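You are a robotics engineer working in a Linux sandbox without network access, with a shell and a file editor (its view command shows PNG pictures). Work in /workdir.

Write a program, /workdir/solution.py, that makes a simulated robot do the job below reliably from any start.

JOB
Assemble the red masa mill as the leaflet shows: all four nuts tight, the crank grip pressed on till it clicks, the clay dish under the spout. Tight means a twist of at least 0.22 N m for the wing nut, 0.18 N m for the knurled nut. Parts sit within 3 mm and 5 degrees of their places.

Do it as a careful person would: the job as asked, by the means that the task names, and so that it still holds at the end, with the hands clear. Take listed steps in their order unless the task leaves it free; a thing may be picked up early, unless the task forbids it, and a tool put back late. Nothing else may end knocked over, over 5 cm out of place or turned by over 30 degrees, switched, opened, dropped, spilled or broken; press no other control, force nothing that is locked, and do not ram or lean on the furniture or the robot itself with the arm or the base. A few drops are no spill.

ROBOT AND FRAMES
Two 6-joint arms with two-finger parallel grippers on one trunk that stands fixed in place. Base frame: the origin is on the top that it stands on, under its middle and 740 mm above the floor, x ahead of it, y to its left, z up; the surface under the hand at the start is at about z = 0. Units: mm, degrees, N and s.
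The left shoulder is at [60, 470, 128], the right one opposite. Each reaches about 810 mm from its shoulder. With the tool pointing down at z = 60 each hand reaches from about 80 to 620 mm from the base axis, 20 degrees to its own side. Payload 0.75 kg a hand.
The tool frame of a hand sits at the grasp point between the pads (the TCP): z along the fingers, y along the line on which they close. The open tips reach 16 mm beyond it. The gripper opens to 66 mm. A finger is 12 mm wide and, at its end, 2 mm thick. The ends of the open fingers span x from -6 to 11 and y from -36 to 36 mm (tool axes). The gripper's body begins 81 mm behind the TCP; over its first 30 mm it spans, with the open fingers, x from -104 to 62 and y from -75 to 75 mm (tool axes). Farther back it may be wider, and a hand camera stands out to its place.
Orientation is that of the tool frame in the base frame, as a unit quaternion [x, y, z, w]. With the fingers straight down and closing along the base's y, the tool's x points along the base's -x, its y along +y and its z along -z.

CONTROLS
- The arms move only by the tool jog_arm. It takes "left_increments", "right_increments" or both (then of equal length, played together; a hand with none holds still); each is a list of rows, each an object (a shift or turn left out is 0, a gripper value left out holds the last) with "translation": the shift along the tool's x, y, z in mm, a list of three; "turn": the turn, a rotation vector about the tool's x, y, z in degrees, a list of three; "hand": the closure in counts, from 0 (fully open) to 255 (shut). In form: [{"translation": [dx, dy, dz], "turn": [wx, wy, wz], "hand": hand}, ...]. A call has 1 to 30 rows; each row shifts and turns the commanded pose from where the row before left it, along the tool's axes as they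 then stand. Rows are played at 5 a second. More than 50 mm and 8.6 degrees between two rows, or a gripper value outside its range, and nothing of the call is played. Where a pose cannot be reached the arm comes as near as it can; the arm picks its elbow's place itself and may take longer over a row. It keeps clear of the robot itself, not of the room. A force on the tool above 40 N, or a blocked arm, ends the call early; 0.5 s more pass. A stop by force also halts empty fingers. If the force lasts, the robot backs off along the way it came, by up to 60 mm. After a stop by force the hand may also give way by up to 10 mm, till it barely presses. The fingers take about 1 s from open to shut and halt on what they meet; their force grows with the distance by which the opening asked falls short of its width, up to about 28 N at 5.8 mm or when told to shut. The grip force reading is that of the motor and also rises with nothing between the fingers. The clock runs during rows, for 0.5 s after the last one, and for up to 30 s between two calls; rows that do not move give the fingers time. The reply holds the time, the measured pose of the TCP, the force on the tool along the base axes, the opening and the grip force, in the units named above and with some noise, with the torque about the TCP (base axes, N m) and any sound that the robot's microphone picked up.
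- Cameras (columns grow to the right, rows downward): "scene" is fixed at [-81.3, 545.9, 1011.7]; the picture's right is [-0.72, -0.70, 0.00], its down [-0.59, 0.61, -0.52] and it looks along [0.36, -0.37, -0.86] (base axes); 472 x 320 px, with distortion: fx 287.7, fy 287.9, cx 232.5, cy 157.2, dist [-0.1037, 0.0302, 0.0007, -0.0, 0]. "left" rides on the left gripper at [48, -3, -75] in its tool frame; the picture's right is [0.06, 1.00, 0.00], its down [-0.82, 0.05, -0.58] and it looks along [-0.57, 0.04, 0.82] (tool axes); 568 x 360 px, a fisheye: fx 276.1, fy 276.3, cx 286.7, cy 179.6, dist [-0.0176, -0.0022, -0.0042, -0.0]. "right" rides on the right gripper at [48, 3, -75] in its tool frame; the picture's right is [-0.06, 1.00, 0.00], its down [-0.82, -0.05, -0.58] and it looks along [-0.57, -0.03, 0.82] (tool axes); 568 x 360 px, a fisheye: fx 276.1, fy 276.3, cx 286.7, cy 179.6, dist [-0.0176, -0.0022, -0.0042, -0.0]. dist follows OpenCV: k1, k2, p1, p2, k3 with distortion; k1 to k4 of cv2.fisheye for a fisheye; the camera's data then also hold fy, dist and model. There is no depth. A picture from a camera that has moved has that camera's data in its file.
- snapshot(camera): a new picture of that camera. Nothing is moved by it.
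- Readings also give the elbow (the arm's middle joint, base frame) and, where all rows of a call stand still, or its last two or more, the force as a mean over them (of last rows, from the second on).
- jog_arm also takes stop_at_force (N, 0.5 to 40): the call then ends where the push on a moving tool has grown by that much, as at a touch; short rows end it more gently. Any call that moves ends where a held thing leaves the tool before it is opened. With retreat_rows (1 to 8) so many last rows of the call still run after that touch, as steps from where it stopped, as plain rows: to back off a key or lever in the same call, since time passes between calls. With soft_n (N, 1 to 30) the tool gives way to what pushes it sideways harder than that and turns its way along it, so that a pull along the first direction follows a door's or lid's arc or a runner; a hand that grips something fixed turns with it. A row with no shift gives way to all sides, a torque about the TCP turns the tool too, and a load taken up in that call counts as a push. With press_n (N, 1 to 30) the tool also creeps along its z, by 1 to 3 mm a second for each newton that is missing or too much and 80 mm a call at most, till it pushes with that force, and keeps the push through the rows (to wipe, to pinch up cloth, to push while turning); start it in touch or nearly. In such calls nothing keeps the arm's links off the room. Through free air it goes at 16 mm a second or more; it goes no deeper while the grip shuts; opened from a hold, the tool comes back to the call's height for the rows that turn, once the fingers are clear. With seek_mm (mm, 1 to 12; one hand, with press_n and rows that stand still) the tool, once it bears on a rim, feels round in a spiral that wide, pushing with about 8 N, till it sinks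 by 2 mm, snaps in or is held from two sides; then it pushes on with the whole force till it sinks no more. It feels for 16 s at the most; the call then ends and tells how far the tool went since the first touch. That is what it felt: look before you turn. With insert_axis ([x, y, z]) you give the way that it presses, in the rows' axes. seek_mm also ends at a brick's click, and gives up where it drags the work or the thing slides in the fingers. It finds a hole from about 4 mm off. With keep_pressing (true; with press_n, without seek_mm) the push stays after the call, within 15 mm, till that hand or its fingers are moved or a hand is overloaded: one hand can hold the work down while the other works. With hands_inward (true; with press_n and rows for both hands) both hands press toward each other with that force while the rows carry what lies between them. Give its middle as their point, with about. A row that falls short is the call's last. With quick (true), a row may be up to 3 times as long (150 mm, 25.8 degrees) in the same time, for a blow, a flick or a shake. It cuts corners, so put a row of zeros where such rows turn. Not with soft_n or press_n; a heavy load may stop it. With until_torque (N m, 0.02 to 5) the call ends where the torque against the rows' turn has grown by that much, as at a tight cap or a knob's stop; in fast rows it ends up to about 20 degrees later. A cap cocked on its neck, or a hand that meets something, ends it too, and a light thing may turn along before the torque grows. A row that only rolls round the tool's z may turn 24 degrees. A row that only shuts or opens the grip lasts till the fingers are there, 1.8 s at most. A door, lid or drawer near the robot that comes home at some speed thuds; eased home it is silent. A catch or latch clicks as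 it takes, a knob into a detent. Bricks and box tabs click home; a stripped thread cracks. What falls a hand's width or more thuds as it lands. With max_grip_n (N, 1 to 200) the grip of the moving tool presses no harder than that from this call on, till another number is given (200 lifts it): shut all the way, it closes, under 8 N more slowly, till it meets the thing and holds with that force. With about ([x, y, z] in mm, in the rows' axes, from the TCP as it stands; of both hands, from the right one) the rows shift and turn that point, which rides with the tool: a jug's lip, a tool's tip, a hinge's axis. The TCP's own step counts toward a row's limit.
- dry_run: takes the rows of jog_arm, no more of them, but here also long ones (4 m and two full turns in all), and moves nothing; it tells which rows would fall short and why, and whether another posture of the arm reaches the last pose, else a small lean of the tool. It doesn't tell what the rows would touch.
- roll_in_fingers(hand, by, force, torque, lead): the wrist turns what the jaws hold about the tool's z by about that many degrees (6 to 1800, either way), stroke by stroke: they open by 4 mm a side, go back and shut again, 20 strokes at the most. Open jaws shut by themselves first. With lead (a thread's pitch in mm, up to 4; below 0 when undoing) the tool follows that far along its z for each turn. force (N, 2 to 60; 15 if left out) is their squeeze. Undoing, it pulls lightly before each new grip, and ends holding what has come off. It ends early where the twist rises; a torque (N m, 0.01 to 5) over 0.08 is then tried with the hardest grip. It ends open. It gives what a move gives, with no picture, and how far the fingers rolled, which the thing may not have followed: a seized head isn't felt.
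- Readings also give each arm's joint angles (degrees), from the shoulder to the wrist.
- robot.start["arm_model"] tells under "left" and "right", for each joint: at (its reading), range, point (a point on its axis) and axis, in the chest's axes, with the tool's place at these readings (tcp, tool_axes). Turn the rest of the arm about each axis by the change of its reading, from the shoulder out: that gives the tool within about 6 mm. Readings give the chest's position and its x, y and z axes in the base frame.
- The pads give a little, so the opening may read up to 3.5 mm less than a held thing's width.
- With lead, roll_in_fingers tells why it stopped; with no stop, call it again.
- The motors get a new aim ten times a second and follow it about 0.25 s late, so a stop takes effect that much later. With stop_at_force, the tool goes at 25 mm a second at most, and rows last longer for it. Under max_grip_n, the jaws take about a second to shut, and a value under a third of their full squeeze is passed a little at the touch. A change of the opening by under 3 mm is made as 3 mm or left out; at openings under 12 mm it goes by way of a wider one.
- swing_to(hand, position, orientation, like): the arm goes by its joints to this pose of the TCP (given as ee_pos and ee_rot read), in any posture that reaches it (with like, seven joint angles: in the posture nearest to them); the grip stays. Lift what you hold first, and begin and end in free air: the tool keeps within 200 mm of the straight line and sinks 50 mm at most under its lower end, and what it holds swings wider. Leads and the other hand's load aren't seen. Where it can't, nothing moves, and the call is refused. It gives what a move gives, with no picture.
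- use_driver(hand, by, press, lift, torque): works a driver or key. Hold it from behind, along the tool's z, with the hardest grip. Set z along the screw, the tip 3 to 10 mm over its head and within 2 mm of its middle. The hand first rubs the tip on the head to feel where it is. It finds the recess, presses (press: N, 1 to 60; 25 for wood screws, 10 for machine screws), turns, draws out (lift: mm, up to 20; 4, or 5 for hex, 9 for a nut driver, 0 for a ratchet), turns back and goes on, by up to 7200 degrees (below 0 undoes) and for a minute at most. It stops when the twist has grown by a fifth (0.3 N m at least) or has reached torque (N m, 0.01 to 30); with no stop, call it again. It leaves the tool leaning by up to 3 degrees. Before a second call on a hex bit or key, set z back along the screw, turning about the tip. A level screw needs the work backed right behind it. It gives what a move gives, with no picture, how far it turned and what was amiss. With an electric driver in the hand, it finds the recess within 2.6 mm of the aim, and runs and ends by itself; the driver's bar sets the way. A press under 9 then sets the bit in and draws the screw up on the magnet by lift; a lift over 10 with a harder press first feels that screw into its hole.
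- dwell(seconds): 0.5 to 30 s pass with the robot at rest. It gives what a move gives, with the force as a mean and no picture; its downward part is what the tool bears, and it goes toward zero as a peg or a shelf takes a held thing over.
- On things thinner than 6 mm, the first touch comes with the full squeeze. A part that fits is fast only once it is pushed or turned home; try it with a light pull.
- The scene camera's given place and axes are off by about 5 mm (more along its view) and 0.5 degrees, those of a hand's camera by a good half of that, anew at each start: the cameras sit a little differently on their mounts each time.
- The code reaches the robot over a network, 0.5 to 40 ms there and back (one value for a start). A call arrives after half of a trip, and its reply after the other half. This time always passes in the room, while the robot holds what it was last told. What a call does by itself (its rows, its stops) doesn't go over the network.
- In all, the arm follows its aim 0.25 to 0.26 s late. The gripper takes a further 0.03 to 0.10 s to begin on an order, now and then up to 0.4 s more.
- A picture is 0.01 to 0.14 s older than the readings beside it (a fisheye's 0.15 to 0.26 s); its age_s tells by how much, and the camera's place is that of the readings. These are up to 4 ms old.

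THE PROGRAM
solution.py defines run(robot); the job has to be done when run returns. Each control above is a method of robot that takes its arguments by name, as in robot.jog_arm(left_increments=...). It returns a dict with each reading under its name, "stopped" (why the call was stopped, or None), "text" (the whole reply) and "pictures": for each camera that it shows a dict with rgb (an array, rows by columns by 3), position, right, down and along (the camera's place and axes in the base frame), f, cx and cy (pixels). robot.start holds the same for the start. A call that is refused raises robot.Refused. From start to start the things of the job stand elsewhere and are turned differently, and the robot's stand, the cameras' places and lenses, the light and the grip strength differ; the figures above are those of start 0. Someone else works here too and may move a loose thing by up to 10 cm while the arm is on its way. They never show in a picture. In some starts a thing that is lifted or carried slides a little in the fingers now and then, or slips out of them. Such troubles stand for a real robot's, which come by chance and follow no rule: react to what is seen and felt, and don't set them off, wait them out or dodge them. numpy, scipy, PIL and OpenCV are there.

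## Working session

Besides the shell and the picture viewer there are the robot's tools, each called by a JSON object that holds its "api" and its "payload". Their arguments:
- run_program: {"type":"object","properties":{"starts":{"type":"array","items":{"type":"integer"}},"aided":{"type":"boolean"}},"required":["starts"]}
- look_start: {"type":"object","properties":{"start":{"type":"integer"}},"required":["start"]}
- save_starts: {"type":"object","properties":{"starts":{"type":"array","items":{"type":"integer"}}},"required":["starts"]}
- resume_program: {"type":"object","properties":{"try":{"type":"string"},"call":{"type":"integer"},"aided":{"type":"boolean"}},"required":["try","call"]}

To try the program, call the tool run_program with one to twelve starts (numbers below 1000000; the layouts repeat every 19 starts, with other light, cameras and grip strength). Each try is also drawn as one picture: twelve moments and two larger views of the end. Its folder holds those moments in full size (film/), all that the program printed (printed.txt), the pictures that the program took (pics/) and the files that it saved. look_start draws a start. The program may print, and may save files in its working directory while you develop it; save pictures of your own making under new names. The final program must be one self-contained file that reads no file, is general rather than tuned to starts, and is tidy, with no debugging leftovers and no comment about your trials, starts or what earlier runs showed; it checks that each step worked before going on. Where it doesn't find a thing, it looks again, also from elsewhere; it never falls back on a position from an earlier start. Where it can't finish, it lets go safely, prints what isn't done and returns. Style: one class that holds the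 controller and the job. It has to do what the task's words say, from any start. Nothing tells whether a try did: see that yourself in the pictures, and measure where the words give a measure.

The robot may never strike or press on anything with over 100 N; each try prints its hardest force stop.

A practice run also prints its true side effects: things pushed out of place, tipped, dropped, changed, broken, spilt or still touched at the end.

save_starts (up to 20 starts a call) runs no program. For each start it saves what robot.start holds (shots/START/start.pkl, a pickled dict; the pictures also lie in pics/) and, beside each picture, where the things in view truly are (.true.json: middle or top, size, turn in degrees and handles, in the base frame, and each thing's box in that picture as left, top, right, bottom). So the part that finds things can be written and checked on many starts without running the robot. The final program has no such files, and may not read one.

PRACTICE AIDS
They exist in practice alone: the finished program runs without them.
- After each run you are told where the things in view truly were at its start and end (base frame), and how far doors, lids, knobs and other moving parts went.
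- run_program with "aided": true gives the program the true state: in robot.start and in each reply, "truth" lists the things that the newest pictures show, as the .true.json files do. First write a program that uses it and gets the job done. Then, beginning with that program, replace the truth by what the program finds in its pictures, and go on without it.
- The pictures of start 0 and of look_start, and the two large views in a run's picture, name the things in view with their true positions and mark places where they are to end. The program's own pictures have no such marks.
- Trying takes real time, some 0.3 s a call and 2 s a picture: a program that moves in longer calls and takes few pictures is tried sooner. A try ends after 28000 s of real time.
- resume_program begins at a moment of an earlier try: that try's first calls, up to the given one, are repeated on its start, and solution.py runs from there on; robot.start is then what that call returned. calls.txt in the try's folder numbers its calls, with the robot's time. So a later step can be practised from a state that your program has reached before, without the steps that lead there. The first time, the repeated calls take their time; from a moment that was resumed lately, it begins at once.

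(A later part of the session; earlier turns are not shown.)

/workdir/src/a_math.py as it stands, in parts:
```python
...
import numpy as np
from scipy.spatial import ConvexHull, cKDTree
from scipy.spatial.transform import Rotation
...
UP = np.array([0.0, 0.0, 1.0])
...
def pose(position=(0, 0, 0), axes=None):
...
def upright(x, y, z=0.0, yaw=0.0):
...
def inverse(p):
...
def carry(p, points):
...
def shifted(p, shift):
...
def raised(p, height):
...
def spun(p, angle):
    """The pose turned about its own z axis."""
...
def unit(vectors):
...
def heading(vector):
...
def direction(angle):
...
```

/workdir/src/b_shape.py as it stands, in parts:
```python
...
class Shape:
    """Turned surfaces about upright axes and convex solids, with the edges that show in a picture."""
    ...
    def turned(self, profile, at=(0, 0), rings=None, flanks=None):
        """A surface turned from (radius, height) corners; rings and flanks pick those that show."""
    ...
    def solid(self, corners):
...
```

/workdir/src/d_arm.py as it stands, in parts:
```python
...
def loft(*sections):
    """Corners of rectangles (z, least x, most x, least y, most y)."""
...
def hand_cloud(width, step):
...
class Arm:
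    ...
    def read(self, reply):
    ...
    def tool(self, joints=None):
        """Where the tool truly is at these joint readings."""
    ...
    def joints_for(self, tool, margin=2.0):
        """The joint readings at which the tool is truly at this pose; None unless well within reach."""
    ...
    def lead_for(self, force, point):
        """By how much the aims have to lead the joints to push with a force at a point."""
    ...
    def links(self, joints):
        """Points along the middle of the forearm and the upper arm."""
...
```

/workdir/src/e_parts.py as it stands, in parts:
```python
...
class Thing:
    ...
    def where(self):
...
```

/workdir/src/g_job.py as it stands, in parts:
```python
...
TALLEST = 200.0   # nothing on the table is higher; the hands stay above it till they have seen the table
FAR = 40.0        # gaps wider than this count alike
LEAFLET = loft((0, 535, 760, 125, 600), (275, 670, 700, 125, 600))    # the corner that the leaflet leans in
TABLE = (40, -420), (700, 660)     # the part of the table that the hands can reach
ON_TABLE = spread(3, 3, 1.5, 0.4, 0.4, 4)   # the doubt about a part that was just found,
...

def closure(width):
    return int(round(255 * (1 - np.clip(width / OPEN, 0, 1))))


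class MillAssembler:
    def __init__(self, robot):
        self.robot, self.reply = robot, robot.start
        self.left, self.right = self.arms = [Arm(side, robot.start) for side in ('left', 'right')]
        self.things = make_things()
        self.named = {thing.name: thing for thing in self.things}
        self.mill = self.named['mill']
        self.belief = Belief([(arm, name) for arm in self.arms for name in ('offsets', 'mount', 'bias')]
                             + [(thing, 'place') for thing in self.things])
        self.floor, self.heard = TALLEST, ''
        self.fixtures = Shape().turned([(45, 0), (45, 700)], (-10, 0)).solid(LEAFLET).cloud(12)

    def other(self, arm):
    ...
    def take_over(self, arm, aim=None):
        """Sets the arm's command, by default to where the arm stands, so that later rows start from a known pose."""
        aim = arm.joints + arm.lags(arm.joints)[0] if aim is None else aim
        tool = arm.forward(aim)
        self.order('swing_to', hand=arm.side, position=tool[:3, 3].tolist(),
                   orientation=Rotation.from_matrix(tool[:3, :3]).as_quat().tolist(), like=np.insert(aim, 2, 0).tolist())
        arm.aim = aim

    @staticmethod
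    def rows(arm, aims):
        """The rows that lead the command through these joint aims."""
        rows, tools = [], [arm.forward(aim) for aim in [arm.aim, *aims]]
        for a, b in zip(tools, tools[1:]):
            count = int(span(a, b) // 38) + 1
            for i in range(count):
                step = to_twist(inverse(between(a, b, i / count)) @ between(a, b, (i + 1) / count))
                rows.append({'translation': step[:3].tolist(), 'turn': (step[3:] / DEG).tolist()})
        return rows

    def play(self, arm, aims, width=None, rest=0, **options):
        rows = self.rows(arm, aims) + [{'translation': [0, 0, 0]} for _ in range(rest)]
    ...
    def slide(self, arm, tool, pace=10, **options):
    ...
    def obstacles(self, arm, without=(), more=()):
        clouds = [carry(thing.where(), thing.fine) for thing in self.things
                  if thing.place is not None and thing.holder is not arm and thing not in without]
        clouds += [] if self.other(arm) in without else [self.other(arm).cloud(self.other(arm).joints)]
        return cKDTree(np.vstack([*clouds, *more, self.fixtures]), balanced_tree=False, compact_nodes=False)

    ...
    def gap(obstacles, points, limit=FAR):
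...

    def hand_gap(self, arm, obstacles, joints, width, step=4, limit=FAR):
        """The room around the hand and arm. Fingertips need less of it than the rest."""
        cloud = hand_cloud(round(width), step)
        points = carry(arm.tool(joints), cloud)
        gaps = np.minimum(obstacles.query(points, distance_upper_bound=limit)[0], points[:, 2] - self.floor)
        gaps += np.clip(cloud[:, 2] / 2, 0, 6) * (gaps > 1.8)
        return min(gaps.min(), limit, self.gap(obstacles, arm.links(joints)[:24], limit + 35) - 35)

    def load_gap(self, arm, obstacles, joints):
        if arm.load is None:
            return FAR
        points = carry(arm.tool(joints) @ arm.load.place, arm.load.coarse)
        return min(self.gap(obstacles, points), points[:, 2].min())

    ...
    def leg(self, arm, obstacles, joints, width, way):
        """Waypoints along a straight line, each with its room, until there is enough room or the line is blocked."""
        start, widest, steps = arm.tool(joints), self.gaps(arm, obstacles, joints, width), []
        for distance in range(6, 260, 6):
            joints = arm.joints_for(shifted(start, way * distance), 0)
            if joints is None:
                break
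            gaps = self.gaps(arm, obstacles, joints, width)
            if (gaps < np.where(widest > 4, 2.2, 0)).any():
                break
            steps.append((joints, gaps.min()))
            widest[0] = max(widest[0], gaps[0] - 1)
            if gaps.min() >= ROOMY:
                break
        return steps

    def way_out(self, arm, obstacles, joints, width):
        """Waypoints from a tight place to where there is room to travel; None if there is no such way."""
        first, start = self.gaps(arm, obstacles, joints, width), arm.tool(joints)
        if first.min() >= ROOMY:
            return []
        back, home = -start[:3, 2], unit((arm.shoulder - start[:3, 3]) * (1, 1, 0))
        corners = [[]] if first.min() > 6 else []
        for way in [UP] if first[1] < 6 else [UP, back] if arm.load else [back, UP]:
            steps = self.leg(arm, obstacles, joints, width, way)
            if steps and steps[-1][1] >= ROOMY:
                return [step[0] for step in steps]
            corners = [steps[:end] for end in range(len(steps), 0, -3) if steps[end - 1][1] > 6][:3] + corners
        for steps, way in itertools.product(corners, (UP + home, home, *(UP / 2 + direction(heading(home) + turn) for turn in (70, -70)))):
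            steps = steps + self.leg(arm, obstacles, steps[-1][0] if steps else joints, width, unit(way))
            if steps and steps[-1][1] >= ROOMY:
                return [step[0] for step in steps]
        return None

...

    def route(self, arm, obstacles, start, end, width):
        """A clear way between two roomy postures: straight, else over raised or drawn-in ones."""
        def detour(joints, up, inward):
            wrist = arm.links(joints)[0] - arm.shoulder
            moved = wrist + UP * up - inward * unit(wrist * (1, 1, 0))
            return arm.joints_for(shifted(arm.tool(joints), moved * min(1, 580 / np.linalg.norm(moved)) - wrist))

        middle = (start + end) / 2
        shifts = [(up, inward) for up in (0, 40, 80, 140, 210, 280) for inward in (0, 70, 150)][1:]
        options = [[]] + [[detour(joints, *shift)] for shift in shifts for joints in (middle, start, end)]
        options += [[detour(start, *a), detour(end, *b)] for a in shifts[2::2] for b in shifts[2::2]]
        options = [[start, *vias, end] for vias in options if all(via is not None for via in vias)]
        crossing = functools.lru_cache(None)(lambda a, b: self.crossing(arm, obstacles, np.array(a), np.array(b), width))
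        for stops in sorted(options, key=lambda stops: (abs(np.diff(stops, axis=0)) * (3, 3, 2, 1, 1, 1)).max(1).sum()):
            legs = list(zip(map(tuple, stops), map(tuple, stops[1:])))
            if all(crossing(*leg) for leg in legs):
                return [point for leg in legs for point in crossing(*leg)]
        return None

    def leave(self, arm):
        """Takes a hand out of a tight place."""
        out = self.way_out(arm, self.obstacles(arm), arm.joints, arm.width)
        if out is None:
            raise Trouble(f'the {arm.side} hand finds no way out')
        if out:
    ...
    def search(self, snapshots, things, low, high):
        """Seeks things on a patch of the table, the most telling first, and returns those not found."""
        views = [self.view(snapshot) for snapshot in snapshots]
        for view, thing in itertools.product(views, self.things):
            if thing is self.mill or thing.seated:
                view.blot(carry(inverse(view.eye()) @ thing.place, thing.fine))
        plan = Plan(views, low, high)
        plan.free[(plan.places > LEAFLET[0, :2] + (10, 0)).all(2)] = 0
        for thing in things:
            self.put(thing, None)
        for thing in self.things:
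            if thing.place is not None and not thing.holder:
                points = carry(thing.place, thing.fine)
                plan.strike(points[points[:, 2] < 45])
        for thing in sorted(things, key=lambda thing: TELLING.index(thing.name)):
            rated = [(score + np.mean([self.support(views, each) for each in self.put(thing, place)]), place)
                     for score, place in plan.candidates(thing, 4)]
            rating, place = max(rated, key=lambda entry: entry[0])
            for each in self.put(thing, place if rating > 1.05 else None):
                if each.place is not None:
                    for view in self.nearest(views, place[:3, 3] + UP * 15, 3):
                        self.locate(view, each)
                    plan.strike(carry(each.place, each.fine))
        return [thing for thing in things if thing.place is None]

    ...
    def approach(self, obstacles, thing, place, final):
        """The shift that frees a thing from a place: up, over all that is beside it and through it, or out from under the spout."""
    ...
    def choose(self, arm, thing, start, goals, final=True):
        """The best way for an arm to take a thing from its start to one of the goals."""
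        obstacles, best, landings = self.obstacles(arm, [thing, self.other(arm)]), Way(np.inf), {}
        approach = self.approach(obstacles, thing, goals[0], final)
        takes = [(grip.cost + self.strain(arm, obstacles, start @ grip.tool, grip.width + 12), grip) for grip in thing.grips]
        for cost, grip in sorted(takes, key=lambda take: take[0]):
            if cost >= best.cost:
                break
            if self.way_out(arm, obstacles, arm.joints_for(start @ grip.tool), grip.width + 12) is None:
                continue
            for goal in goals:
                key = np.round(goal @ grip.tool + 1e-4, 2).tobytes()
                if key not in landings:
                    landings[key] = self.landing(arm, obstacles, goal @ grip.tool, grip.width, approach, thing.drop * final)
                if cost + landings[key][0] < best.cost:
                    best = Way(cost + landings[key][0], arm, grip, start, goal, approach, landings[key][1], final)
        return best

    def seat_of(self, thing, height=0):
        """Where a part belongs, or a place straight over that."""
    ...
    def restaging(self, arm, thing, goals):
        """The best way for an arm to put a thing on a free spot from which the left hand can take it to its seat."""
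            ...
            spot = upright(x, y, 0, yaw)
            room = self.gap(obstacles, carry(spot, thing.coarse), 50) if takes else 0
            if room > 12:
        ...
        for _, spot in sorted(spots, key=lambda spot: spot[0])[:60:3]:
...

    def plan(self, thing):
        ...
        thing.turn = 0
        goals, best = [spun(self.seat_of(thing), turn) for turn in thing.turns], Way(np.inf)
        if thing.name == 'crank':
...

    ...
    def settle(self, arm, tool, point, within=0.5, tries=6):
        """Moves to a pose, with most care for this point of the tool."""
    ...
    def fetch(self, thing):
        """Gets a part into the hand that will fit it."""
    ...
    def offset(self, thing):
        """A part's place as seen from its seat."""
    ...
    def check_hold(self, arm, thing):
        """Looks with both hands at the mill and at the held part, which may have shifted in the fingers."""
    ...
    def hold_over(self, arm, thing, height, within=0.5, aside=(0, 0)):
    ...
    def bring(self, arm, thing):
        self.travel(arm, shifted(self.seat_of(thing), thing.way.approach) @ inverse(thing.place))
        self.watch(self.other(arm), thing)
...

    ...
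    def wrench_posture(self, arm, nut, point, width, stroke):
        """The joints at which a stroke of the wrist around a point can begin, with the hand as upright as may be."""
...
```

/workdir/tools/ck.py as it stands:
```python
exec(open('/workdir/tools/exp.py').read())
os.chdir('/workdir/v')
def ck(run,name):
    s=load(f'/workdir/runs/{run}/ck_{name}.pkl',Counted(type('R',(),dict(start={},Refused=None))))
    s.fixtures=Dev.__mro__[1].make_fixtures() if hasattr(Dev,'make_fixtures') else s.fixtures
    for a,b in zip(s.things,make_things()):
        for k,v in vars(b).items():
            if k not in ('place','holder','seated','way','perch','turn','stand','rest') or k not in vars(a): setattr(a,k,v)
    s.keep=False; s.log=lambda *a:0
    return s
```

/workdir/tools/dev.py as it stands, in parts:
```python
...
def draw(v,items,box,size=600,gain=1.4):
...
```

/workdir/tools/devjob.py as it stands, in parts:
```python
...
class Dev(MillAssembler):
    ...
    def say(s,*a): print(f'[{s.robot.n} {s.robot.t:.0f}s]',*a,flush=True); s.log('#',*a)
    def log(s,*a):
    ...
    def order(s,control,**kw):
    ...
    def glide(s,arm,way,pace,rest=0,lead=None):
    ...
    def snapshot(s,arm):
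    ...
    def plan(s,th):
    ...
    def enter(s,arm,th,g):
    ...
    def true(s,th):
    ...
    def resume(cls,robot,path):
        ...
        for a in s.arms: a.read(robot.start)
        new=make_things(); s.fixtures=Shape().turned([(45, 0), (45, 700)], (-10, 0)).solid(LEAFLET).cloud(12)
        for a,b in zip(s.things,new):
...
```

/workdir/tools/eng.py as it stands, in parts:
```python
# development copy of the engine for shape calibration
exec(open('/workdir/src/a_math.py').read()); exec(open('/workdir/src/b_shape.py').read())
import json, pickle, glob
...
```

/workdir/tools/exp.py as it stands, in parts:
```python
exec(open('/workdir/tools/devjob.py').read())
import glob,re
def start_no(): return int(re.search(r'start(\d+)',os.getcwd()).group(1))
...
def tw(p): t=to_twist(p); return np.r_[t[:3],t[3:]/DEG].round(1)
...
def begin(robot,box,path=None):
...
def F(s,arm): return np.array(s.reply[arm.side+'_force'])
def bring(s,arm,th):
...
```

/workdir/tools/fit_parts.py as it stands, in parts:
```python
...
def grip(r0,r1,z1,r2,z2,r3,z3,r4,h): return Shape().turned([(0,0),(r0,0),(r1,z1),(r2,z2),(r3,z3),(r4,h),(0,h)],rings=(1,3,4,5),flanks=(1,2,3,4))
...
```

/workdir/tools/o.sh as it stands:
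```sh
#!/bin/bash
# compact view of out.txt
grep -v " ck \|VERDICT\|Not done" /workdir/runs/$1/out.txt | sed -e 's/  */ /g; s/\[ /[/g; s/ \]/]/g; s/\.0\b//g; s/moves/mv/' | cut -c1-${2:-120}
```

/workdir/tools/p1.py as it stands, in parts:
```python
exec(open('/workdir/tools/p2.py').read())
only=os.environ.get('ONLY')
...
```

```bash
cd /workdir; mkdir -p old; cp -r src old/src_051; cat > /tmp/ed.py <<'E'
import re
def sub(path, old, new, count=1):
    t=open(path).read(); assert t.count(old)>=1, (path, old[:60]); assert count==0 or t.count(old)==count, (t.count(old), old[:60])
    open(path,'w').write(t.replace(old,new))
def method(name, new, path='/workdir/src/g_job.py'):
    """replace a method (with its decorator) by new text"""
    t=open(path).read()
    m=re.search(r'(    @[\w.()=]+\n)?    def '+name+r'\(.*?(?=\n\n    (def |@|# )|\n\n\n|\n?\Z)',t,re.S); assert m,name
    open(path,'w').write(t[:m.start()]+new.strip('\n')+t[m.end():] if new.strip() else t[:m.start()]+t[m.end():].lstrip('\n'))
G='/workdir/src/g_job.py'
E
cp /tmp/ed.py tools/ed.py; cat > /tmp/e1.py <<'E'
exec(open('/workdir/tools/ed.py').read())
sub('/workdir/src/a_math.py','from scipy.spatial import','from scipy.sparse.csgraph import dijkstra\nfrom scipy.spatial import')
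sub(G,"LEAFLET = loft((0, 535, 760, 125, 600), (275, 670, 700, 125, 600))    # the corner that the leaflet leans in\n",
"WALLS = 720, 672  # x of the wall ahead and y of the one to the left\nLEAFLET = 535, 110     # the leaflet leans in the corner beyond this\n")
sub(G,"def closure(width):",'''def fixture_gaps(points):
    """How far points are from the robot's pole, the walls and the leaflet."""
    x, y, z = points.T
    leaflet = np.max([0.9 * (LEAFLET[0] - x) + 0.44 * z, LEAFLET[1] - y, z - 275], axis=0)
    return np.min([np.hypot(x + 10, y) - 45, WALLS[0] - x, WALLS[1] - y, leaflet], axis=0)


def closure(width):''')
sub(G,"        self.floor, self.heard = TALLEST, ''\n        self.fixtures = Shape().turned([(45, 0), (45, 700)], (-10, 0)).solid(LEAFLET).cloud(12)\n",
"        self.floor, self.heard, self.draw = TALLEST, '', np.random.default_rng(0)\n")
sub(G,"np.vstack([*clouds, *more, self.fixtures])","np.vstack([*clouds, *more])")
sub(G,"plan.places > LEAFLET[0, :2] + (10, 0)","plan.places > np.add(LEAFLET, 12)")
method('gap','''
    @staticmethod
    def room(obstacles, points, limit=FAR):
        return np.minimum(obstacles.query(points, distance_upper_bound=limit)[0], fixture_gaps(points)).clip(max=limit)
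''')
method('hand_gap','''
    def hand_gap(self, arm, obstacles, joints, width, step=4, limit=FAR):
        """The room around the hand and arm. Fingertips need less of it than the rest."""
        cloud = hand_cloud(round(width), step)
        points = carry(arm.tool(joints), cloud)
        gaps = np.minimum(self.room(obstacles, points, limit), points[:, 2] - self.floor)
        gaps += np.clip(cloud[:, 2] / 2, 0, 6) * (gaps > 1.8)
        return min(gaps.min(), self.room(obstacles, arm.links(joints)[:24], limit + 35).min() - 35)
''')
sub(G,"min(self.gap(obstacles, points), points[:, 2].min())","min(self.room(obstacles, points).min(), points[:, 2].min())")
sub(G,"self.gap(obstacles, carry(spot, thing.coarse), 50) if","self.room(obstacles, carry(spot, thing.coarse), 50).min() if")
sub(G,"(gaps < np.where(widest > 4, 2.2, 0)).any()","(gaps < np.where(widest > 4, 2.2, np.minimum(widest - 2, 0))).any()")
sub(G,'''        for steps, way in itertools.product(corners, (UP + home, home, *(UP / 2 + direction(heading(home) + turn) for turn in (70, -70)))):
''','''        ways = UP + home, home, *(UP / 2 + direction(heading(home) + turn) for turn in (70, -70, 140, -140))
        for steps, way in itertools.product(corners or [[]], ways):
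''')
method('route','''
    def route(self, arm, obstacles, start, end, width):
        """A clear way between two roomy postures: straight, else the shortest over raised, drawn-in or shaken ones."""
        stops = [start, end]
        crossing = functools.lru_cache(None)(lambda i, j: self.crossing(arm, obstacles, stops[i], stops[j], width))
        if crossing(0, 1):
            return crossing(0, 1)
        for shake, share, up, inward in itertools.product((0, 15), (0, 0.5, 1), (10, 40, 80, 140, 210), (0, 70, 150)):
            joints = start + share * (end - start) + self.draw.normal(0, shake, 6) * (1, 0, 0, 1, 1, 1)
            wrist = arm.links(joints)[0] - arm.shoulder
            moved = wrist + UP * up - inward * unit(wrist * (1, 1, 0))
            joints = arm.joints_for(shifted(arm.tool(joints), moved * min(1, 580 / np.linalg.norm(moved)) - wrist))
            if joints is not None and self.crossing(arm, obstacles, joints, joints, width):
                stops.append(joints)
        lengths = (abs(np.array(stops)[:, None] - stops) * (3, 3, 2, 1, 1, 1)).max(2) + 10
        while (after := dijkstra(lengths, indices=1, return_predecessors=True)[1])[0] >= 0:
            legs = [(0, after[0])]
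            while crossing(*legs[-1]):
                if legs[-1][1] == 1:
                    return [point for leg in legs for point in crossing(*leg)]
                legs.append((legs[-1][1], after[legs[-1][1]]))
            lengths[legs[-1]] = lengths[legs[-1][::-1]] = np.inf
        return None
''')
sub(G,'''        approach = self.approach(obstacles, thing, goals[0], final)
''','''        approach, lift = self.approach(obstacles, thing, goals[0], final), self.approach(obstacles, thing, start, False) + 12 * UP
''')
sub(G,'''            if self.way_out(arm, obstacles, arm.joints_for(start @ grip.tool), grip.width + 12) is None:
''','''            if (arm.joints_for(shifted(start @ grip.tool, lift), 4) is None
                    or self.way_out(arm, obstacles, arm.joints_for(start @ grip.tool), grip.width + 12) is None):
''')
sub(G,"goals, best = [spun(self.seat_of(thing), turn) for","goals, best = [spun(self.seat_of(thing, thing.perch), turn) for")
sub(G,"shifted(self.seat_of(thing), thing.way.approach)","shifted(self.seat_of(thing, thing.perch), thing.way.approach)")
D='/workdir/tools/devjob.py'
sub(D,"; s.fixtures=Shape().turned([(45, 0), (45, 700)], (-10, 0)).solid(LEAFLET).cloud(12)","; s.draw=np.random.default_rng(0)")
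sub('/workdir/tools/p2.py',"s.fixtures=Shape().turned([(45, 0), (45, 700)], (-10, 0)).solid(LEAFLET).cloud(12)","s.draw=np.random.default_rng(0)")
sub('/workdir/tools/ck.py',"s.fixtures=Dev.__mro__[1].make_fixtures() if hasattr(Dev,'make_fixtures') else s.fixtures","s.draw=np.random.default_rng(0)")
E
python3 /tmp/e1.py; cat > tools/d1.py <<'E'
exec(open('/workdir/tools/ck.py').read())
s=ck('051_start2','12'); nut=s.things[10]; a=s.left
point=s.seat_of(nut,11)[:3,3]; q=s.wrench_posture(a,nut,point,42,220); T=a.tool(q)
ob=s.obstacles(a); g=a.joints_for(T@pose((0,0,-26)),0); t=time.time(); r=s.route(a,ob,a.joints,g,42); print(time.time()-t,r and np.array([a.tool(x[0])[:3,3] for x in r[::3]]).round())
s=ck('051_start7','08'); a=s.left; ob=s.obstacles(a); print(len(s.way_out(a,ob,a.joints,a.width)))
s=ck('051_start8','02'); s.plan(s.named['spindle'])
s=ck('051_start1','20'); s.plan(s.named['hopper'])
for n in (0,5,6,10): s=ck('051_start%d'%n,'09'); s.plan(s.things[10])
E
python3 tools/d1.py
```

```text
0.7411229610443115 [[472. 106. 151.]
 [487. 147. 157.]
 [498. 188. 166.]
 [507. 230. 176.]
 [503. 254. 187.]
 [482. 244. 199.]
 [461. 237. 211.]
 [440. 232. 223.]
 [419. 228. 235.]
 [399. 226. 246.]
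 [384. 222. 245.]
 [378. 212. 221.]
 [369. 202. 199.]
 [360. 191. 180.]
 [349. 180. 165.]
 [339. 168. 152.]]
9
[0 0s] spindle [ 189. -268.] r 5.9 55@158 -> 55@27 drop 0.0 
[0 0s] hopper [453. 576.] l 0.6 33@90 -> 33@-30 drop 0.0 
[0 0s] wing nut [ 203. -121.] l 4.7 20@-145 -> 20@-29 drop 0.0 
[0 0s] wing nut [ 347. -110.] l 4.1 20@-52 -> 20@-30 drop 0.0 
[0 0s] wing nut [305.  27.] r 18.0 45@87 -> 45@45 drop 0.0 
[0 0s] wing nut [237.  49.] l 1.5 0@-41 -> 0@-105 drop 0.0 
```

```bash
cd /workdir
cat > solution.py <<'E'
exec(open('/workdir/tools/exp.py').read(),globals())
def pose_at(s,th,h,b): return s.seat_of(th,h)@upright(b[0],b[1],0,b[2])@inverse(th.place)
def go(s,arm,th,h,b,pace=4): s.slide(arm,pose_at(s,th,h,b),pace,rest=1,lead=np.zeros(6)); return s.offset(th)[2,3]
def seek(s,arm,th,g,b):
    r=s.order('jog_arm',**{arm.side+'_increments':[{'translation':[0,0,0]}]*2},press_n=6,seek_mm=5,insert_axis=(-arm.reading[2,:3]).tolist())
    s.say('  seek',r['stopped'],[l[:200] for l in r['text'].split('\n') if 'seek' in l or 'felt' in l or 'sank' in l or 'spiral' in l],F(s,arm)); s.take_over(arm)
    return s.offset(th)[2,3]
def wiggle(s,arm,th,g,b):
    h=go(s,arm,th,g-6,b); log=[round(h,1)]
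    for radius in (2,3.5,5):
        if h<g-3: break
        way=[arm.joints_for(pose_at(s,th,g-6,b+np.r_[radius*direction(a)[:2],radius*0.6*np.sin(2*a*DEG)]),0) for a in range(0,361,30)]+[arm.joints_for(pose_at(s,th,g-6,b),0)]
        s.glide(arm,way,3,rest=1,lead=np.zeros(6)); h=s.offset(th)[2,3]; log.append(round(float(h),1))
    s.say('  wiggle',*log,F(s,arm))
    return h
@quiet
def run(robot,box):
    n=start_no(); s=begin(robot,box,'/workdir/runs/051_start%d/ck_%s.pkl'%(n,{7:'07',10:'07',5:'08',1:'10'}[n]))
    th=s.things[s.at+1]; arm=s.fetch(th); s.bring(arm,th)
    for g in th.gates[:-1]: s.enter(arm,th,g)
    g=th.gates[-1]; rng=np.random.default_rng(1)
    for k in range(12):
        if k%2==0: b=rng.normal(0,1,3)*(1,1,0.5)*(k>0)
        s.hold_over(arm,th,g+5,1.0); p=th.place; s.check_hold(arm,th); s.say('trial',k,b,'shift',tw(inverse(p)@th.place))
        s.settle(arm,pose_at(s,th,g+3,b),th.place[:3,3]); t=s.robot.t
        h=(wiggle,seek)[k%2](s,arm,th,g,b); s.say('   ','IN' if h<g-3 else 'out',tw(s.offset(th)),'%.0fs'%(s.robot.t-t))
        o=s.offset(th); s.slide(arm,raised(arm.tool(),g+6-o[2,3]),4,rest=1,lead=np.zeros(6))
E
```

```text
(no output)
```

{"api": "resume_program", "payload": {"try": "051_start7", "call": 299, "aided": true}}

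```text
start 7: the program ran to its end; ended at 851 s after 226 calls; force stops 0; side effects: mill upper plate is still touched; picture: runs/052_start7/film.png
truly, at the start (base frame, mm): bronze bush middle [304.0, -70.0, 11.0], turned -88.0 degrees; mill spindle middle [208.0, -290.0, 98.0], turned -68.0 degrees; masa wiper middle [214.0, 159.0, 9.0], turned -67.0 degrees; grinding plate middle [296.0, 312.0, 12.0], turned -85.0 degrees; corn hopper middle [445.0, 548.0, 35.0], turned -79.0 degrees; feed worm middle [356.0, -196.0, 17.0], turned -107.0 degrees; ring gasket middle [253.0, 491.0, 16.0], turned -68.0 degrees; upper plate middle [452.0, 352.0, 15.0], turned -90.0 degrees; bearing bridge middle [590.0, -220.0, 7.0], turned -69.0 degrees; nylon bush middle [255.0, -153.0, 12.0], turned -93.0 degrees; mill crank middle [474.0, -119.0, 15.0], turned -113.0 degrees; crank washer middle [189.0, -244.0, 39.0], turned -68.0 degrees; clay dish middle [359.0, -331.0, 19.0], turned -73.0 degrees; wing nut middle [162.0, 17.0, 10.0], turned -59.0 degrees; wing nut middle [159.0, -46.0, 10.0], turned -22.0 degrees; wing nut middle [339.0, -140.0, 10.0], turned 49.0 degrees
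truly, at the end (base frame, mm): mill spindle middle [396.0, 91.0, 140.0], turned 117.0 degrees; masa wiper middle [396.0, 91.0, 72.0], turned 28.0 degrees; grinding plate middle [396.0, 91.0, 93.0], turned -153.0 degrees; corn hopper middle [445.0, 548.0, 35.0], turned -79.0 degrees; feed worm middle [396.0, 91.0, 122.0], turned -64.0 degrees; ring gasket middle [395.0, 90.0, 92.0], turned -176.0 degrees; upper plate middle [390.0, 79.0, 134.0], turned 150.0 degrees; bearing bridge middle [590.0, -220.0, 7.0], turned -69.0 degrees; nylon bush middle [255.0, -153.0, 12.0], turned -93.0 degrees; mill crank middle [474.0, -119.0, 15.0], turned -113.0 degrees; crank washer middle [189.0, -244.0, 39.0], turned -68.0 degrees; clay dish middle [359.0, -331.0, 19.0], turned -73.0 degrees; knurled nut middle [296.0, 32.0, 9.0], turned -110.0 degrees; crank grip middle [460.0, -9.0, 21.0], turned -113.0 degrees; spindle block middle [200.0, -270.0, 19.0], turned -68.0 degrees; leaflet middle [644.0, 350.0, 133.0], turned -90.0 degrees
0 troubles; [222 849s]     IN [ 1.2  1.7 -0.4  3.2  0.2  0.1] 9s / VERDICT [('corn hopper', [445.0, 548.0, 35.0], 0.0, 0, -79.0), ('upper plate', [390.0, 79.0, 134.0], 119.0, 0, /
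```

{"api": "resume_program", "payload": {"try": "051_start5", "call": 325, "aided": true}}

```text
start 5: the program ran to its end; ended at 878 s after 219 calls; force stops 0; side effects: mill wing nut2 is still touched; picture: runs/053_start5/film.png
truly, at the start (base frame, mm): bronze bush middle [336.0, -58.0, 11.0], turned -87.0 degrees; mill spindle middle [224.0, -331.0, 98.0], turned -121.0 degrees; masa wiper middle [238.0, 162.0, 9.0], turned -33.0 degrees; grinding plate middle [220.0, 318.0, 12.0], turned -105.0 degrees; corn hopper middle [453.0, 546.0, 35.0], turned -82.0 degrees; feed worm middle [367.0, -200.0, 17.0], turned -85.0 degrees; ring gasket middle [257.0, 490.0, 16.0], turned -100.0 degrees; upper plate middle [452.0, 352.0, 15.0], turned -90.0 degrees; bearing bridge middle [557.0, -201.0, 7.0], turned -103.0 degrees; nylon bush middle [260.0, -176.0, 12.0], turned -96.0 degrees; mill crank middle [442.0, -125.0, 15.0], turned -94.0 degrees; crank washer middle [250.0, -288.0, 39.0], turned -121.0 degrees; clay dish middle [394.0, -305.0, 19.0], turned -114.0 degrees; wing nut middle [345.0, -108.0, 10.0], turned -35.0 degrees; wing nut middle [141.0, -27.0, 10.0], turned -20.0 degrees; wing nut middle [204.0, -179.0, 10.0], turned 0.0 degrees
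truly, at the end (base frame, mm): mill spindle middle [395.0, 90.0, 140.0], turned 121.0 degrees; corn hopper middle [453.0, 546.0, 35.0], turned -82.0 degrees; feed worm middle [395.0, 90.0, 122.0], turned -59.0 degrees; upper plate middle [389.0, 80.0, 109.0], turned 150.0 degrees; bearing bridge middle [557.0, -201.0, 7.0], turned -103.0 degrees; nylon bush middle [260.0, -176.0, 12.0], turned -96.0 degrees; mill crank middle [442.0, -125.0, 15.0], turned -94.0 degrees; crank washer middle [250.0, -288.0, 39.0], turned -121.0 degrees; clay dish middle [394.0, -305.0, 19.0], turned -114.0 degrees; wing nut middle [345.0, -108.0, 10.0], turned -35.0 degrees; wing nut middle [141.0, -27.0, 10.0], turned -20.0 degrees; wing nut middle [495.0, 90.0, 128.0], turned 104.0 degrees; knurled nut middle [281.0, -19.0, 9.0], turned -59.0 degrees; crank grip middle [464.0, 1.0, 21.0], turned -114.0 degrees; leaflet middle [648.0, 386.0, 133.0], turned -90.0 degrees; spindle block middle [235.0, -312.0, 19.0], turned -121.0 degrees
0 troubles; [215 876s]     IN [  2.9 -13.3   1.4  -2.3   2.6   1.5] 19s / VERDICT [('corn hopper', [453.0, 546.0, 35.0], 0.0, 0, -82.0), ('bearing bridge', [557.0, -201.0, 7.0], 0.0, 0 /
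```

```bash
cd /workdir; tools/o.sh 052_start7 190; tools/o.sh 053_start5 190
```

```text
[0 473s] upper plate [445. 347.] l 1.4 -45@104 -> -45@-15 drop 0 
[29 522s] gate 45 mv 13 [1.6 0. 41.1 0.2 -0.5 0.1]
[38 529s] trial 0 [0. 0. 0.] shift [-0.1 0. -0.2 0. -0.1 -0.1]
[45 537s] wiggle 17.2 [0.3 0.1 -3.2]
[45 537s] IN [0.7 -0.3 17.2 0.1 -0.3 -0.] 1s
[53 544s] trial 1 [0. 0. 0.] shift [0. -0. -0.1 -0.2 -0.1 0.1]
[58 568s] seek None [] [8.8 -1.4 9.3]
[59 568s] IN [1.8 -0.2 -1.1 0.9 0.9 -1.4] 20s
[63 572s] trial 2 [-1.3 0.91 0.22] shift [0.2 -0.3 0.3 -0.1 -0.5 0.4]
[75 600s] wiggle 20 20.3 20.6 21.1 [1.6 -2.6 -3.9]
[75 600s] out [1.4 0.6 21.1 0.7 -0.1 -0.1] 21s
[82 605s] trial 3 [-1.3 0.91 0.22] shift [0.1 -0.6 0.1 -1. 0.1 0.2]
[90 632s] seek stopped in row 2 (left hand): it sank and bears again, or is held from two sides; the commanded pose is now the measured one ['stopped in row 2 (left hand): it sank and bears 
[91 633s] IN [2.4 -2.4 1.6 3. -1.4 -3.6] 20s
[98 640s] trial 4 [-0.54 0.58 0.18] shift [-0.3 0.9 0.3 -0.9 -0.1 0.1]
[110 668s] wiggle 20.8 20.7 20.9 18.5 [-2.1 -0.7 -4.5]
[110 668s] IN [2. -0.9 18.5 -0. 1.2 -1.1] 21s
[116 672s] trial 5 [-0.54 0.58 0.18] shift [0. 0. 0. -0.3 -0.1 0.7]
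[124 688s] seek stopped in row 2 (left hand): it sank and bears again, or is held from two sides; the commanded pose is now the measured one ['stopped in row 2 (left hand): it sank and bears
[125 689s] IN [4.7 3.6 15.6 1.1 -1.6 0.] 9s
[131 693s] trial 6 [0.29 0.03 0.27] shift [0.7 -2. 0.1 -7. -2.6 -3.6]
[141 715s] wiggle 21.1 20.9 19 [1.4 -3. -2.4]
[141 715s] IN [-2.5 1.9 19. 0.5 -0.9 1.1] 12s
[151 724s] trial 7 [0.29 0.03 0.27] shift [0.1 -0.6 -0.3 -1.8 -0.3 0.5]
[158 745s] seek stopped in row 2 (left hand): it sank and bears again, or is held from two sides; the commanded pose is now the measured one ['stopped in row 2 (left hand): it sank and bears
[159 746s] IN [-4.6 2.1 10.9 3.1 -3. 0.5] 16s
[165 751s] trial 8 [-0.74 -0.16 -0.24] shift [-0.5 1.5 0.7 4.9 1.6 4.9]
[177 781s] wiggle 21.3 20.1 20.2 20.7 [0.5 -3.5 -5.6]
[177 781s] out [-0.7 -0.5 20.7 0.4 -0.2 -0.3] 21s
[186 788s] trial 9 [-0.74 -0.16 -0.24] shift [-0.1 -0. -0.1 -0.3 -0.1 0.4]
[194 800s] seek stopped in row 2 (left hand): it sank and bears again, or is held from two sides; the commanded pose is now the measured one ['stopped in row 2 (left hand): it sank and bears
[195 801s] IN [0.8 -0.3 -0.4 1.3 -0.1 0.4] 6s
[201 806s] trial 10 [0.6 0.04 -0.15] shift [0. -0.2 -0.2 -0.9 -0.1 0.2]
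[209 831s] wiggle 21.4 19.5 20.1 20.1 [1.2 -2.5 -5.4]
[209 831s] out [1.6 -0.3 20.1 0.3 -0.3 -0.1] 21s
[214 834s] trial 11 [0.6 0.04 -0.15] shift [-0. -0.1 0. -0.1 -0. 0.2]
[221 848s] seek stopped in row 2 (left hand): it sank and bears again, or is held from two sides; the commanded pose is now the measured one ['stopped in row 2 (left hand): it sank and bears
[222 849s] IN [1.2 1.7 -0.4 3.2 0.2 0.1] 9s
[0 514s] wing nut [206. -180.] r 10.9 10@164 -> 10@165 drop 0 stage [220. 40.]
[18 553s] wing nut [220. 40.] l 3.3 10@180 -> 10@-45 drop 0 
[22 566s] FIND wing nut
[26 574s] found [146.9 4.5 0.] yaw 1 tilt 0
[26 574s] wing nut [147. 4.] l 4.6 -20@-179 -> -20@-90 drop 0 
[45 602s] trial 0 [0. 0. 0.] shift [0.1 0. -0.2 0.1 -0.5 -0.1]
[56 629s] wiggle 9.4 10.6 11.3 11.1 [-4.8 5.3 1.]
[56 629s] out [-1.3 -2.4 11.1 -0.6 0.3 0.3] 21s
[61 633s] trial 1 [0. 0. 0.] shift [0.1 0. -0.1 0. -0.4 -0.]
[66 655s] seek None [] [6.4 -10.3 4.6]
[67 656s] IN [-0.1 -0.4 4.7 0.2 0.7 -0.3] 18s
[73 660s] trial 2 [-1.3 0.91 0.22] shift [-0.2 -0. 0.2 0.2 -0.2 1.5]
[82 672s] wiggle 9.1 5.1 [-4.1 3.6 1.2]
[82 672s] IN [-0.1 -0.5 5.1 -0.1 0.1 0.5] 5s
[85 674s] trial 3 [-1.3 0.91 0.22] shift [0. -0. -0. 0.1 -0.3 1.2]
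[93 686s] seek stopped in row 2 (left hand): it sank and bears again, or is held from two sides; the commanded pose is now the measured one ['stopped in row 2 (left hand): it sank and bears 
[94 687s] IN [-2.1 -0.5 6.9 -0.8 0.6 1.] 6s
[103 694s] trial 4 [-0.54 0.58 0.18] shift [0.5 -1.2 0.6 -6.7 0.9 4.3]
[112 708s] wiggle 9.9 8.3 [-2. 1.9 3.1]
[112 708s] IN [-1.2 -0.6 8.3 -0.2 0.5 0.4] 5s
[118 712s] trial 5 [-0.54 0.58 0.18] shift [0.3 -0.1 -0. -1.8 1.4 0.2]
[126 737s] seek None [] [-1.7 1. 6.8]
[127 738s] IN [-8.6 -6.1 5.2 -0. 0.9 0.6] 18s
[132 742s] trial 6 [0.29 0.03 0.27] shift [0.1 -0.1 0. -1. 0.7 -0.1]
[141 754s] wiggle 9.9 8.4 [0.6 0.4 6.7]
[141 754s] IN [-0. -0.8 8.4 -0.2 0.5 0.5] 5s
[146 758s] trial 7 [0.29 0.03 0.27] shift [0.1 0.1 0. -0.4 0.8 -0.1]
[154 783s] seek None [] [18.6 -10.1 8.5]
[155 784s] IN [-0. -0.2 7.8 -1.6 1.4 -0.7] 19s
[160 787s] trial 8 [-0.74 -0.16 -0.24] shift [0.2 0.1 -0.1 -0.4 0.5 0.]
[169 800s] wiggle 9.3 8.3 [-4.7 2.7 1.9]
[169 800s] IN [-0.1 -0.8 8.3 -0.1 0.2 -0.3] 5s
[175 804s] trial 9 [-0.74 -0.16 -0.24] shift [0.2 -0. 0.1 -0.2 0.4 -0.1]
[183 830s] seek None [] [-0.6 2.2 4.7]
[184 830s] IN [-7.2 -2.9 8.5 -1.6 1.4 0.7] 19s
[189 834s] trial 10 [0.6 0.04 -0.15] shift [0.1 0. -0. -0.1 0.1 0.1]
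[196 841s] wiggle 6 [-3. 1.4 -0.1]
[196 841s] IN [0.6 -0.4 6. 0.2 0.1 0.1] 1s
[206 850s] trial 11 [0.6 0.04 -0.15] shift [0. 0.1 -0. -0. -0. -0.1]
[214 876s] seek stopped in row 2 (left hand): it sank and bears again, or is held from two sides; the commanded pose is now the measured one ['stopped in row 2 (left hand): it sank and bears
[215 876s] IN [2.9 -13.3 1.4 -2.3 2.6 1.5] 19s
```

```bash
cd /workdir
cat > solution.py <<'E'
exec(open('/workdir/tools/exp.py').read(),globals())
def pose_at(s,th,h,b): return s.seat_of(th,h)@upright(b[0],b[1],0,b[2])@inverse(th.place)
def go(s,arm,th,h,b,pace=4): s.slide(arm,pose_at(s,th,h,b),pace,rest=1,lead=np.zeros(6)); return s.offset(th)[2,3]
def foot(s,th):
    s.robot.snapshot(camera='right'); return [t[1][0]-round(s.seat_of(th)[2,3]) for t in s.true(th)]
def wiggle(s,arm,th,g,b,push):
    h=go(s,arm,th,g-6,b); log=[round(float(h),1),foot(s,th)]
    for radius in (1,2,3.2):
        if h<g-5: break
        way=[arm.joints_for(pose_at(s,th,g-5,b+np.r_[radius*direction(36*i)[:2],1.6*(-1)**i]*(i<11)),0) for i in range(12)]
        s.glide(arm,way,7,rest=1,lead=arm.lead_for(-push*UP,th.where()[:3,3])); h=s.offset(th)[2,3]; log+=[round(float(h),1),foot(s,th)]
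    s.say('  push',push,*log,F(s,arm),tw(s.offset(th)))
    return h
@quiet
def run(robot,box):
    n=start_no(); s=begin(robot,box,'/workdir/runs/051_start%d/ck_%s.pkl'%(n,{7:'07',10:'07',5:'08',1:'10'}[n]))
    th=s.things[s.at+1]; arm=s.fetch(th); s.bring(arm,th)
    for g in th.gates[:-1]: s.enter(arm,th,g)
    g=th.gates[-1]; rng=np.random.default_rng(1)
    for k in range(14):
        if k%2==0: b=rng.normal(0,1.1,3)*(1,1,0.5)*(k>0)
        s.hold_over(arm,th,g+5,1.0); p=th.place; s.check_hold(arm,th); s.say('trial',k,b,'shift',tw(inverse(p)@th.place))
        s.settle(arm,pose_at(s,th,g+3,b),th.place[:3,3])
        wiggle(s,arm,th,g,b,(2,5)[k%2])
        o=s.offset(th); s.slide(arm,raised(arm.tool(),g+6-o[2,3]),4,rest=1,lead=np.zeros(6))
E
```

```text
(no output)
```

{"api": "resume_program", "payload": {"try": "051_start7", "call": 299, "aided": true}}

```text
start 7: the program ran to its end; ended at 900 s after 317 calls; force stops 0; side effects: mill upper plate is still touched; picture: runs/054_start7/film.png
truly, at the start (base frame, mm): bronze bush middle [304.0, -70.0, 11.0], turned -88.0 degrees; mill spindle middle [208.0, -290.0, 98.0], turned -68.0 degrees; masa wiper middle [214.0, 159.0, 9.0], turned -67.0 degrees; grinding plate middle [296.0, 312.0, 12.0], turned -85.0 degrees; corn hopper middle [445.0, 548.0, 35.0], turned -79.0 degrees; feed worm middle [356.0, -196.0, 17.0], turned -107.0 degrees; ring gasket middle [253.0, 491.0, 16.0], turned -68.0 degrees; upper plate middle [452.0, 352.0, 15.0], turned -90.0 degrees; bearing bridge middle [590.0, -220.0, 7.0], turned -69.0 degrees; nylon bush middle [255.0, -153.0, 12.0], turned -93.0 degrees; mill crank middle [474.0, -119.0, 15.0], turned -113.0 degrees; crank washer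 middle [189.0, -244.0, 39.0], turned -68.0 degrees; clay dish middle [359.0, -331.0, 19.0], turned -73.0 degrees; wing nut middle [162.0, 17.0, 10.0], turned -59.0 degrees; wing nut middle [159.0, -46.0, 10.0], turned -22.0 degrees; wing nut middle [339.0, -140.0, 10.0], turned 49.0 degrees
truly, at the end (base frame, mm): mill spindle middle [396.0, 91.0, 140.0], turned 117.0 degrees; grinding plate middle [396.0, 90.0, 93.0], turned -152.0 degrees; corn hopper middle [445.0, 548.0, 35.0], turned -79.0 degrees; feed worm middle [396.0, 91.0, 122.0], turned -63.0 degrees; ring gasket middle [395.0, 90.0, 92.0], turned -176.0 degrees; upper plate middle [394.0, 78.0, 134.0], turned 153.0 degrees; bearing bridge middle [590.0, -220.0, 7.0], turned -69.0 degrees; nylon bush middle [255.0, -153.0, 12.0], turned -93.0 degrees; mill crank middle [474.0, -119.0, 15.0], turned -113.0 degrees; crank washer middle [189.0, -244.0, 39.0], turned -68.0 degrees; clay dish middle [359.0, -331.0, 19.0], turned -73.0 degrees; knurled nut middle [296.0, 32.0, 9.0], turned -110.0 degrees; crank grip middle [460.0, -9.0, 21.0], turned -113.0 degrees; spindle block middle [200.0, -270.0, 19.0], turned -68.0 degrees; leaflet middle [644.0, 350.0, 133.0], turned -90.0 degrees; gasket rest middle [253.0, 490.0, 7.0], turned -69.0 degrees
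0 troubles; [313 899s]   push 5 21.4 [21.0] 21.3 [20.0] 21.1 [20.0] 21.5 [21.0] [ 1.3 -5.   0.2] [ 1.1  1.4 21.5  0.8 -0.5 / VERDICT [('corn hopper', [445.0, 548.0, 35.0], 0.0, 0, -79.0), ('upper plate', [394.0, 78.0, 134.0], 118.0, 0, /
```

{"api": "resume_program", "payload": {"try": "051_start5", "call": 325, "aided": true}}

```text
start 5: the program ran to its end; ended at 1019 s after 338 calls; force stops 0; side effects: mill wing nut2 is still touched; picture: runs/055_start5/film.png
truly, at the start (base frame, mm): bronze bush middle [336.0, -58.0, 11.0], turned -87.0 degrees; mill spindle middle [224.0, -331.0, 98.0], turned -121.0 degrees; masa wiper middle [238.0, 162.0, 9.0], turned -33.0 degrees; grinding plate middle [220.0, 318.0, 12.0], turned -105.0 degrees; corn hopper middle [453.0, 546.0, 35.0], turned -82.0 degrees; feed worm middle [367.0, -200.0, 17.0], turned -85.0 degrees; ring gasket middle [257.0, 490.0, 16.0], turned -100.0 degrees; upper plate middle [452.0, 352.0, 15.0], turned -90.0 degrees; bearing bridge middle [557.0, -201.0, 7.0], turned -103.0 degrees; nylon bush middle [260.0, -176.0, 12.0], turned -96.0 degrees; mill crank middle [442.0, -125.0, 15.0], turned -94.0 degrees; crank washer middle [250.0, -288.0, 39.0], turned -121.0 degrees; clay dish middle [394.0, -305.0, 19.0], turned -114.0 degrees; wing nut middle [345.0, -108.0, 10.0], turned -35.0 degrees; wing nut middle [141.0, -27.0, 10.0], turned -20.0 degrees; wing nut middle [204.0, -179.0, 10.0], turned 0.0 degrees
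truly, at the end (base frame, mm): mill spindle middle [395.0, 90.0, 140.0], turned 121.0 degrees; grinding plate middle [395.0, 90.0, 93.0], turned -149.0 degrees; corn hopper middle [453.0, 546.0, 35.0], turned -82.0 degrees; feed worm middle [395.0, 90.0, 122.0], turned -59.0 degrees; upper plate middle [389.0, 80.0, 109.0], turned 150.0 degrees; bearing bridge middle [557.0, -201.0, 7.0], turned -103.0 degrees; nylon bush middle [260.0, -176.0, 12.0], turned -96.0 degrees; mill crank middle [442.0, -125.0, 15.0], turned -94.0 degrees; crank washer middle [250.0, -288.0, 39.0], turned -121.0 degrees; clay dish middle [394.0, -305.0, 19.0], turned -114.0 degrees; wing nut middle [345.0, -108.0, 10.0], turned -35.0 degrees; wing nut middle [141.0, -27.0, 10.0], turned -20.0 degrees; wing nut middle [482.0, 89.0, 129.0], turned 75.0 degrees; knurled nut middle [281.0, -19.0, 9.0], turned -59.0 degrees; crank grip middle [464.0, 1.0, 21.0], turned -114.0 degrees; leaflet middle [648.0, 386.0, 133.0], turned -90.0 degrees
0 troubles; [334 1018s]   push 5 7.6 [6.0] 7.8 [6.0] 7.7 [6.0] 7.7 [6.0] [-5.7  2.7  5.1] [-0.5  0.2  7.7 -0.1 -0.3 -0. ] / VERDICT [('corn hopper', [453.0, 546.0, 35.0], 0.0, 0, -82.0), ('bearing bridge', [557.0, -201.0, 7.0], 0.0, 0 /
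```

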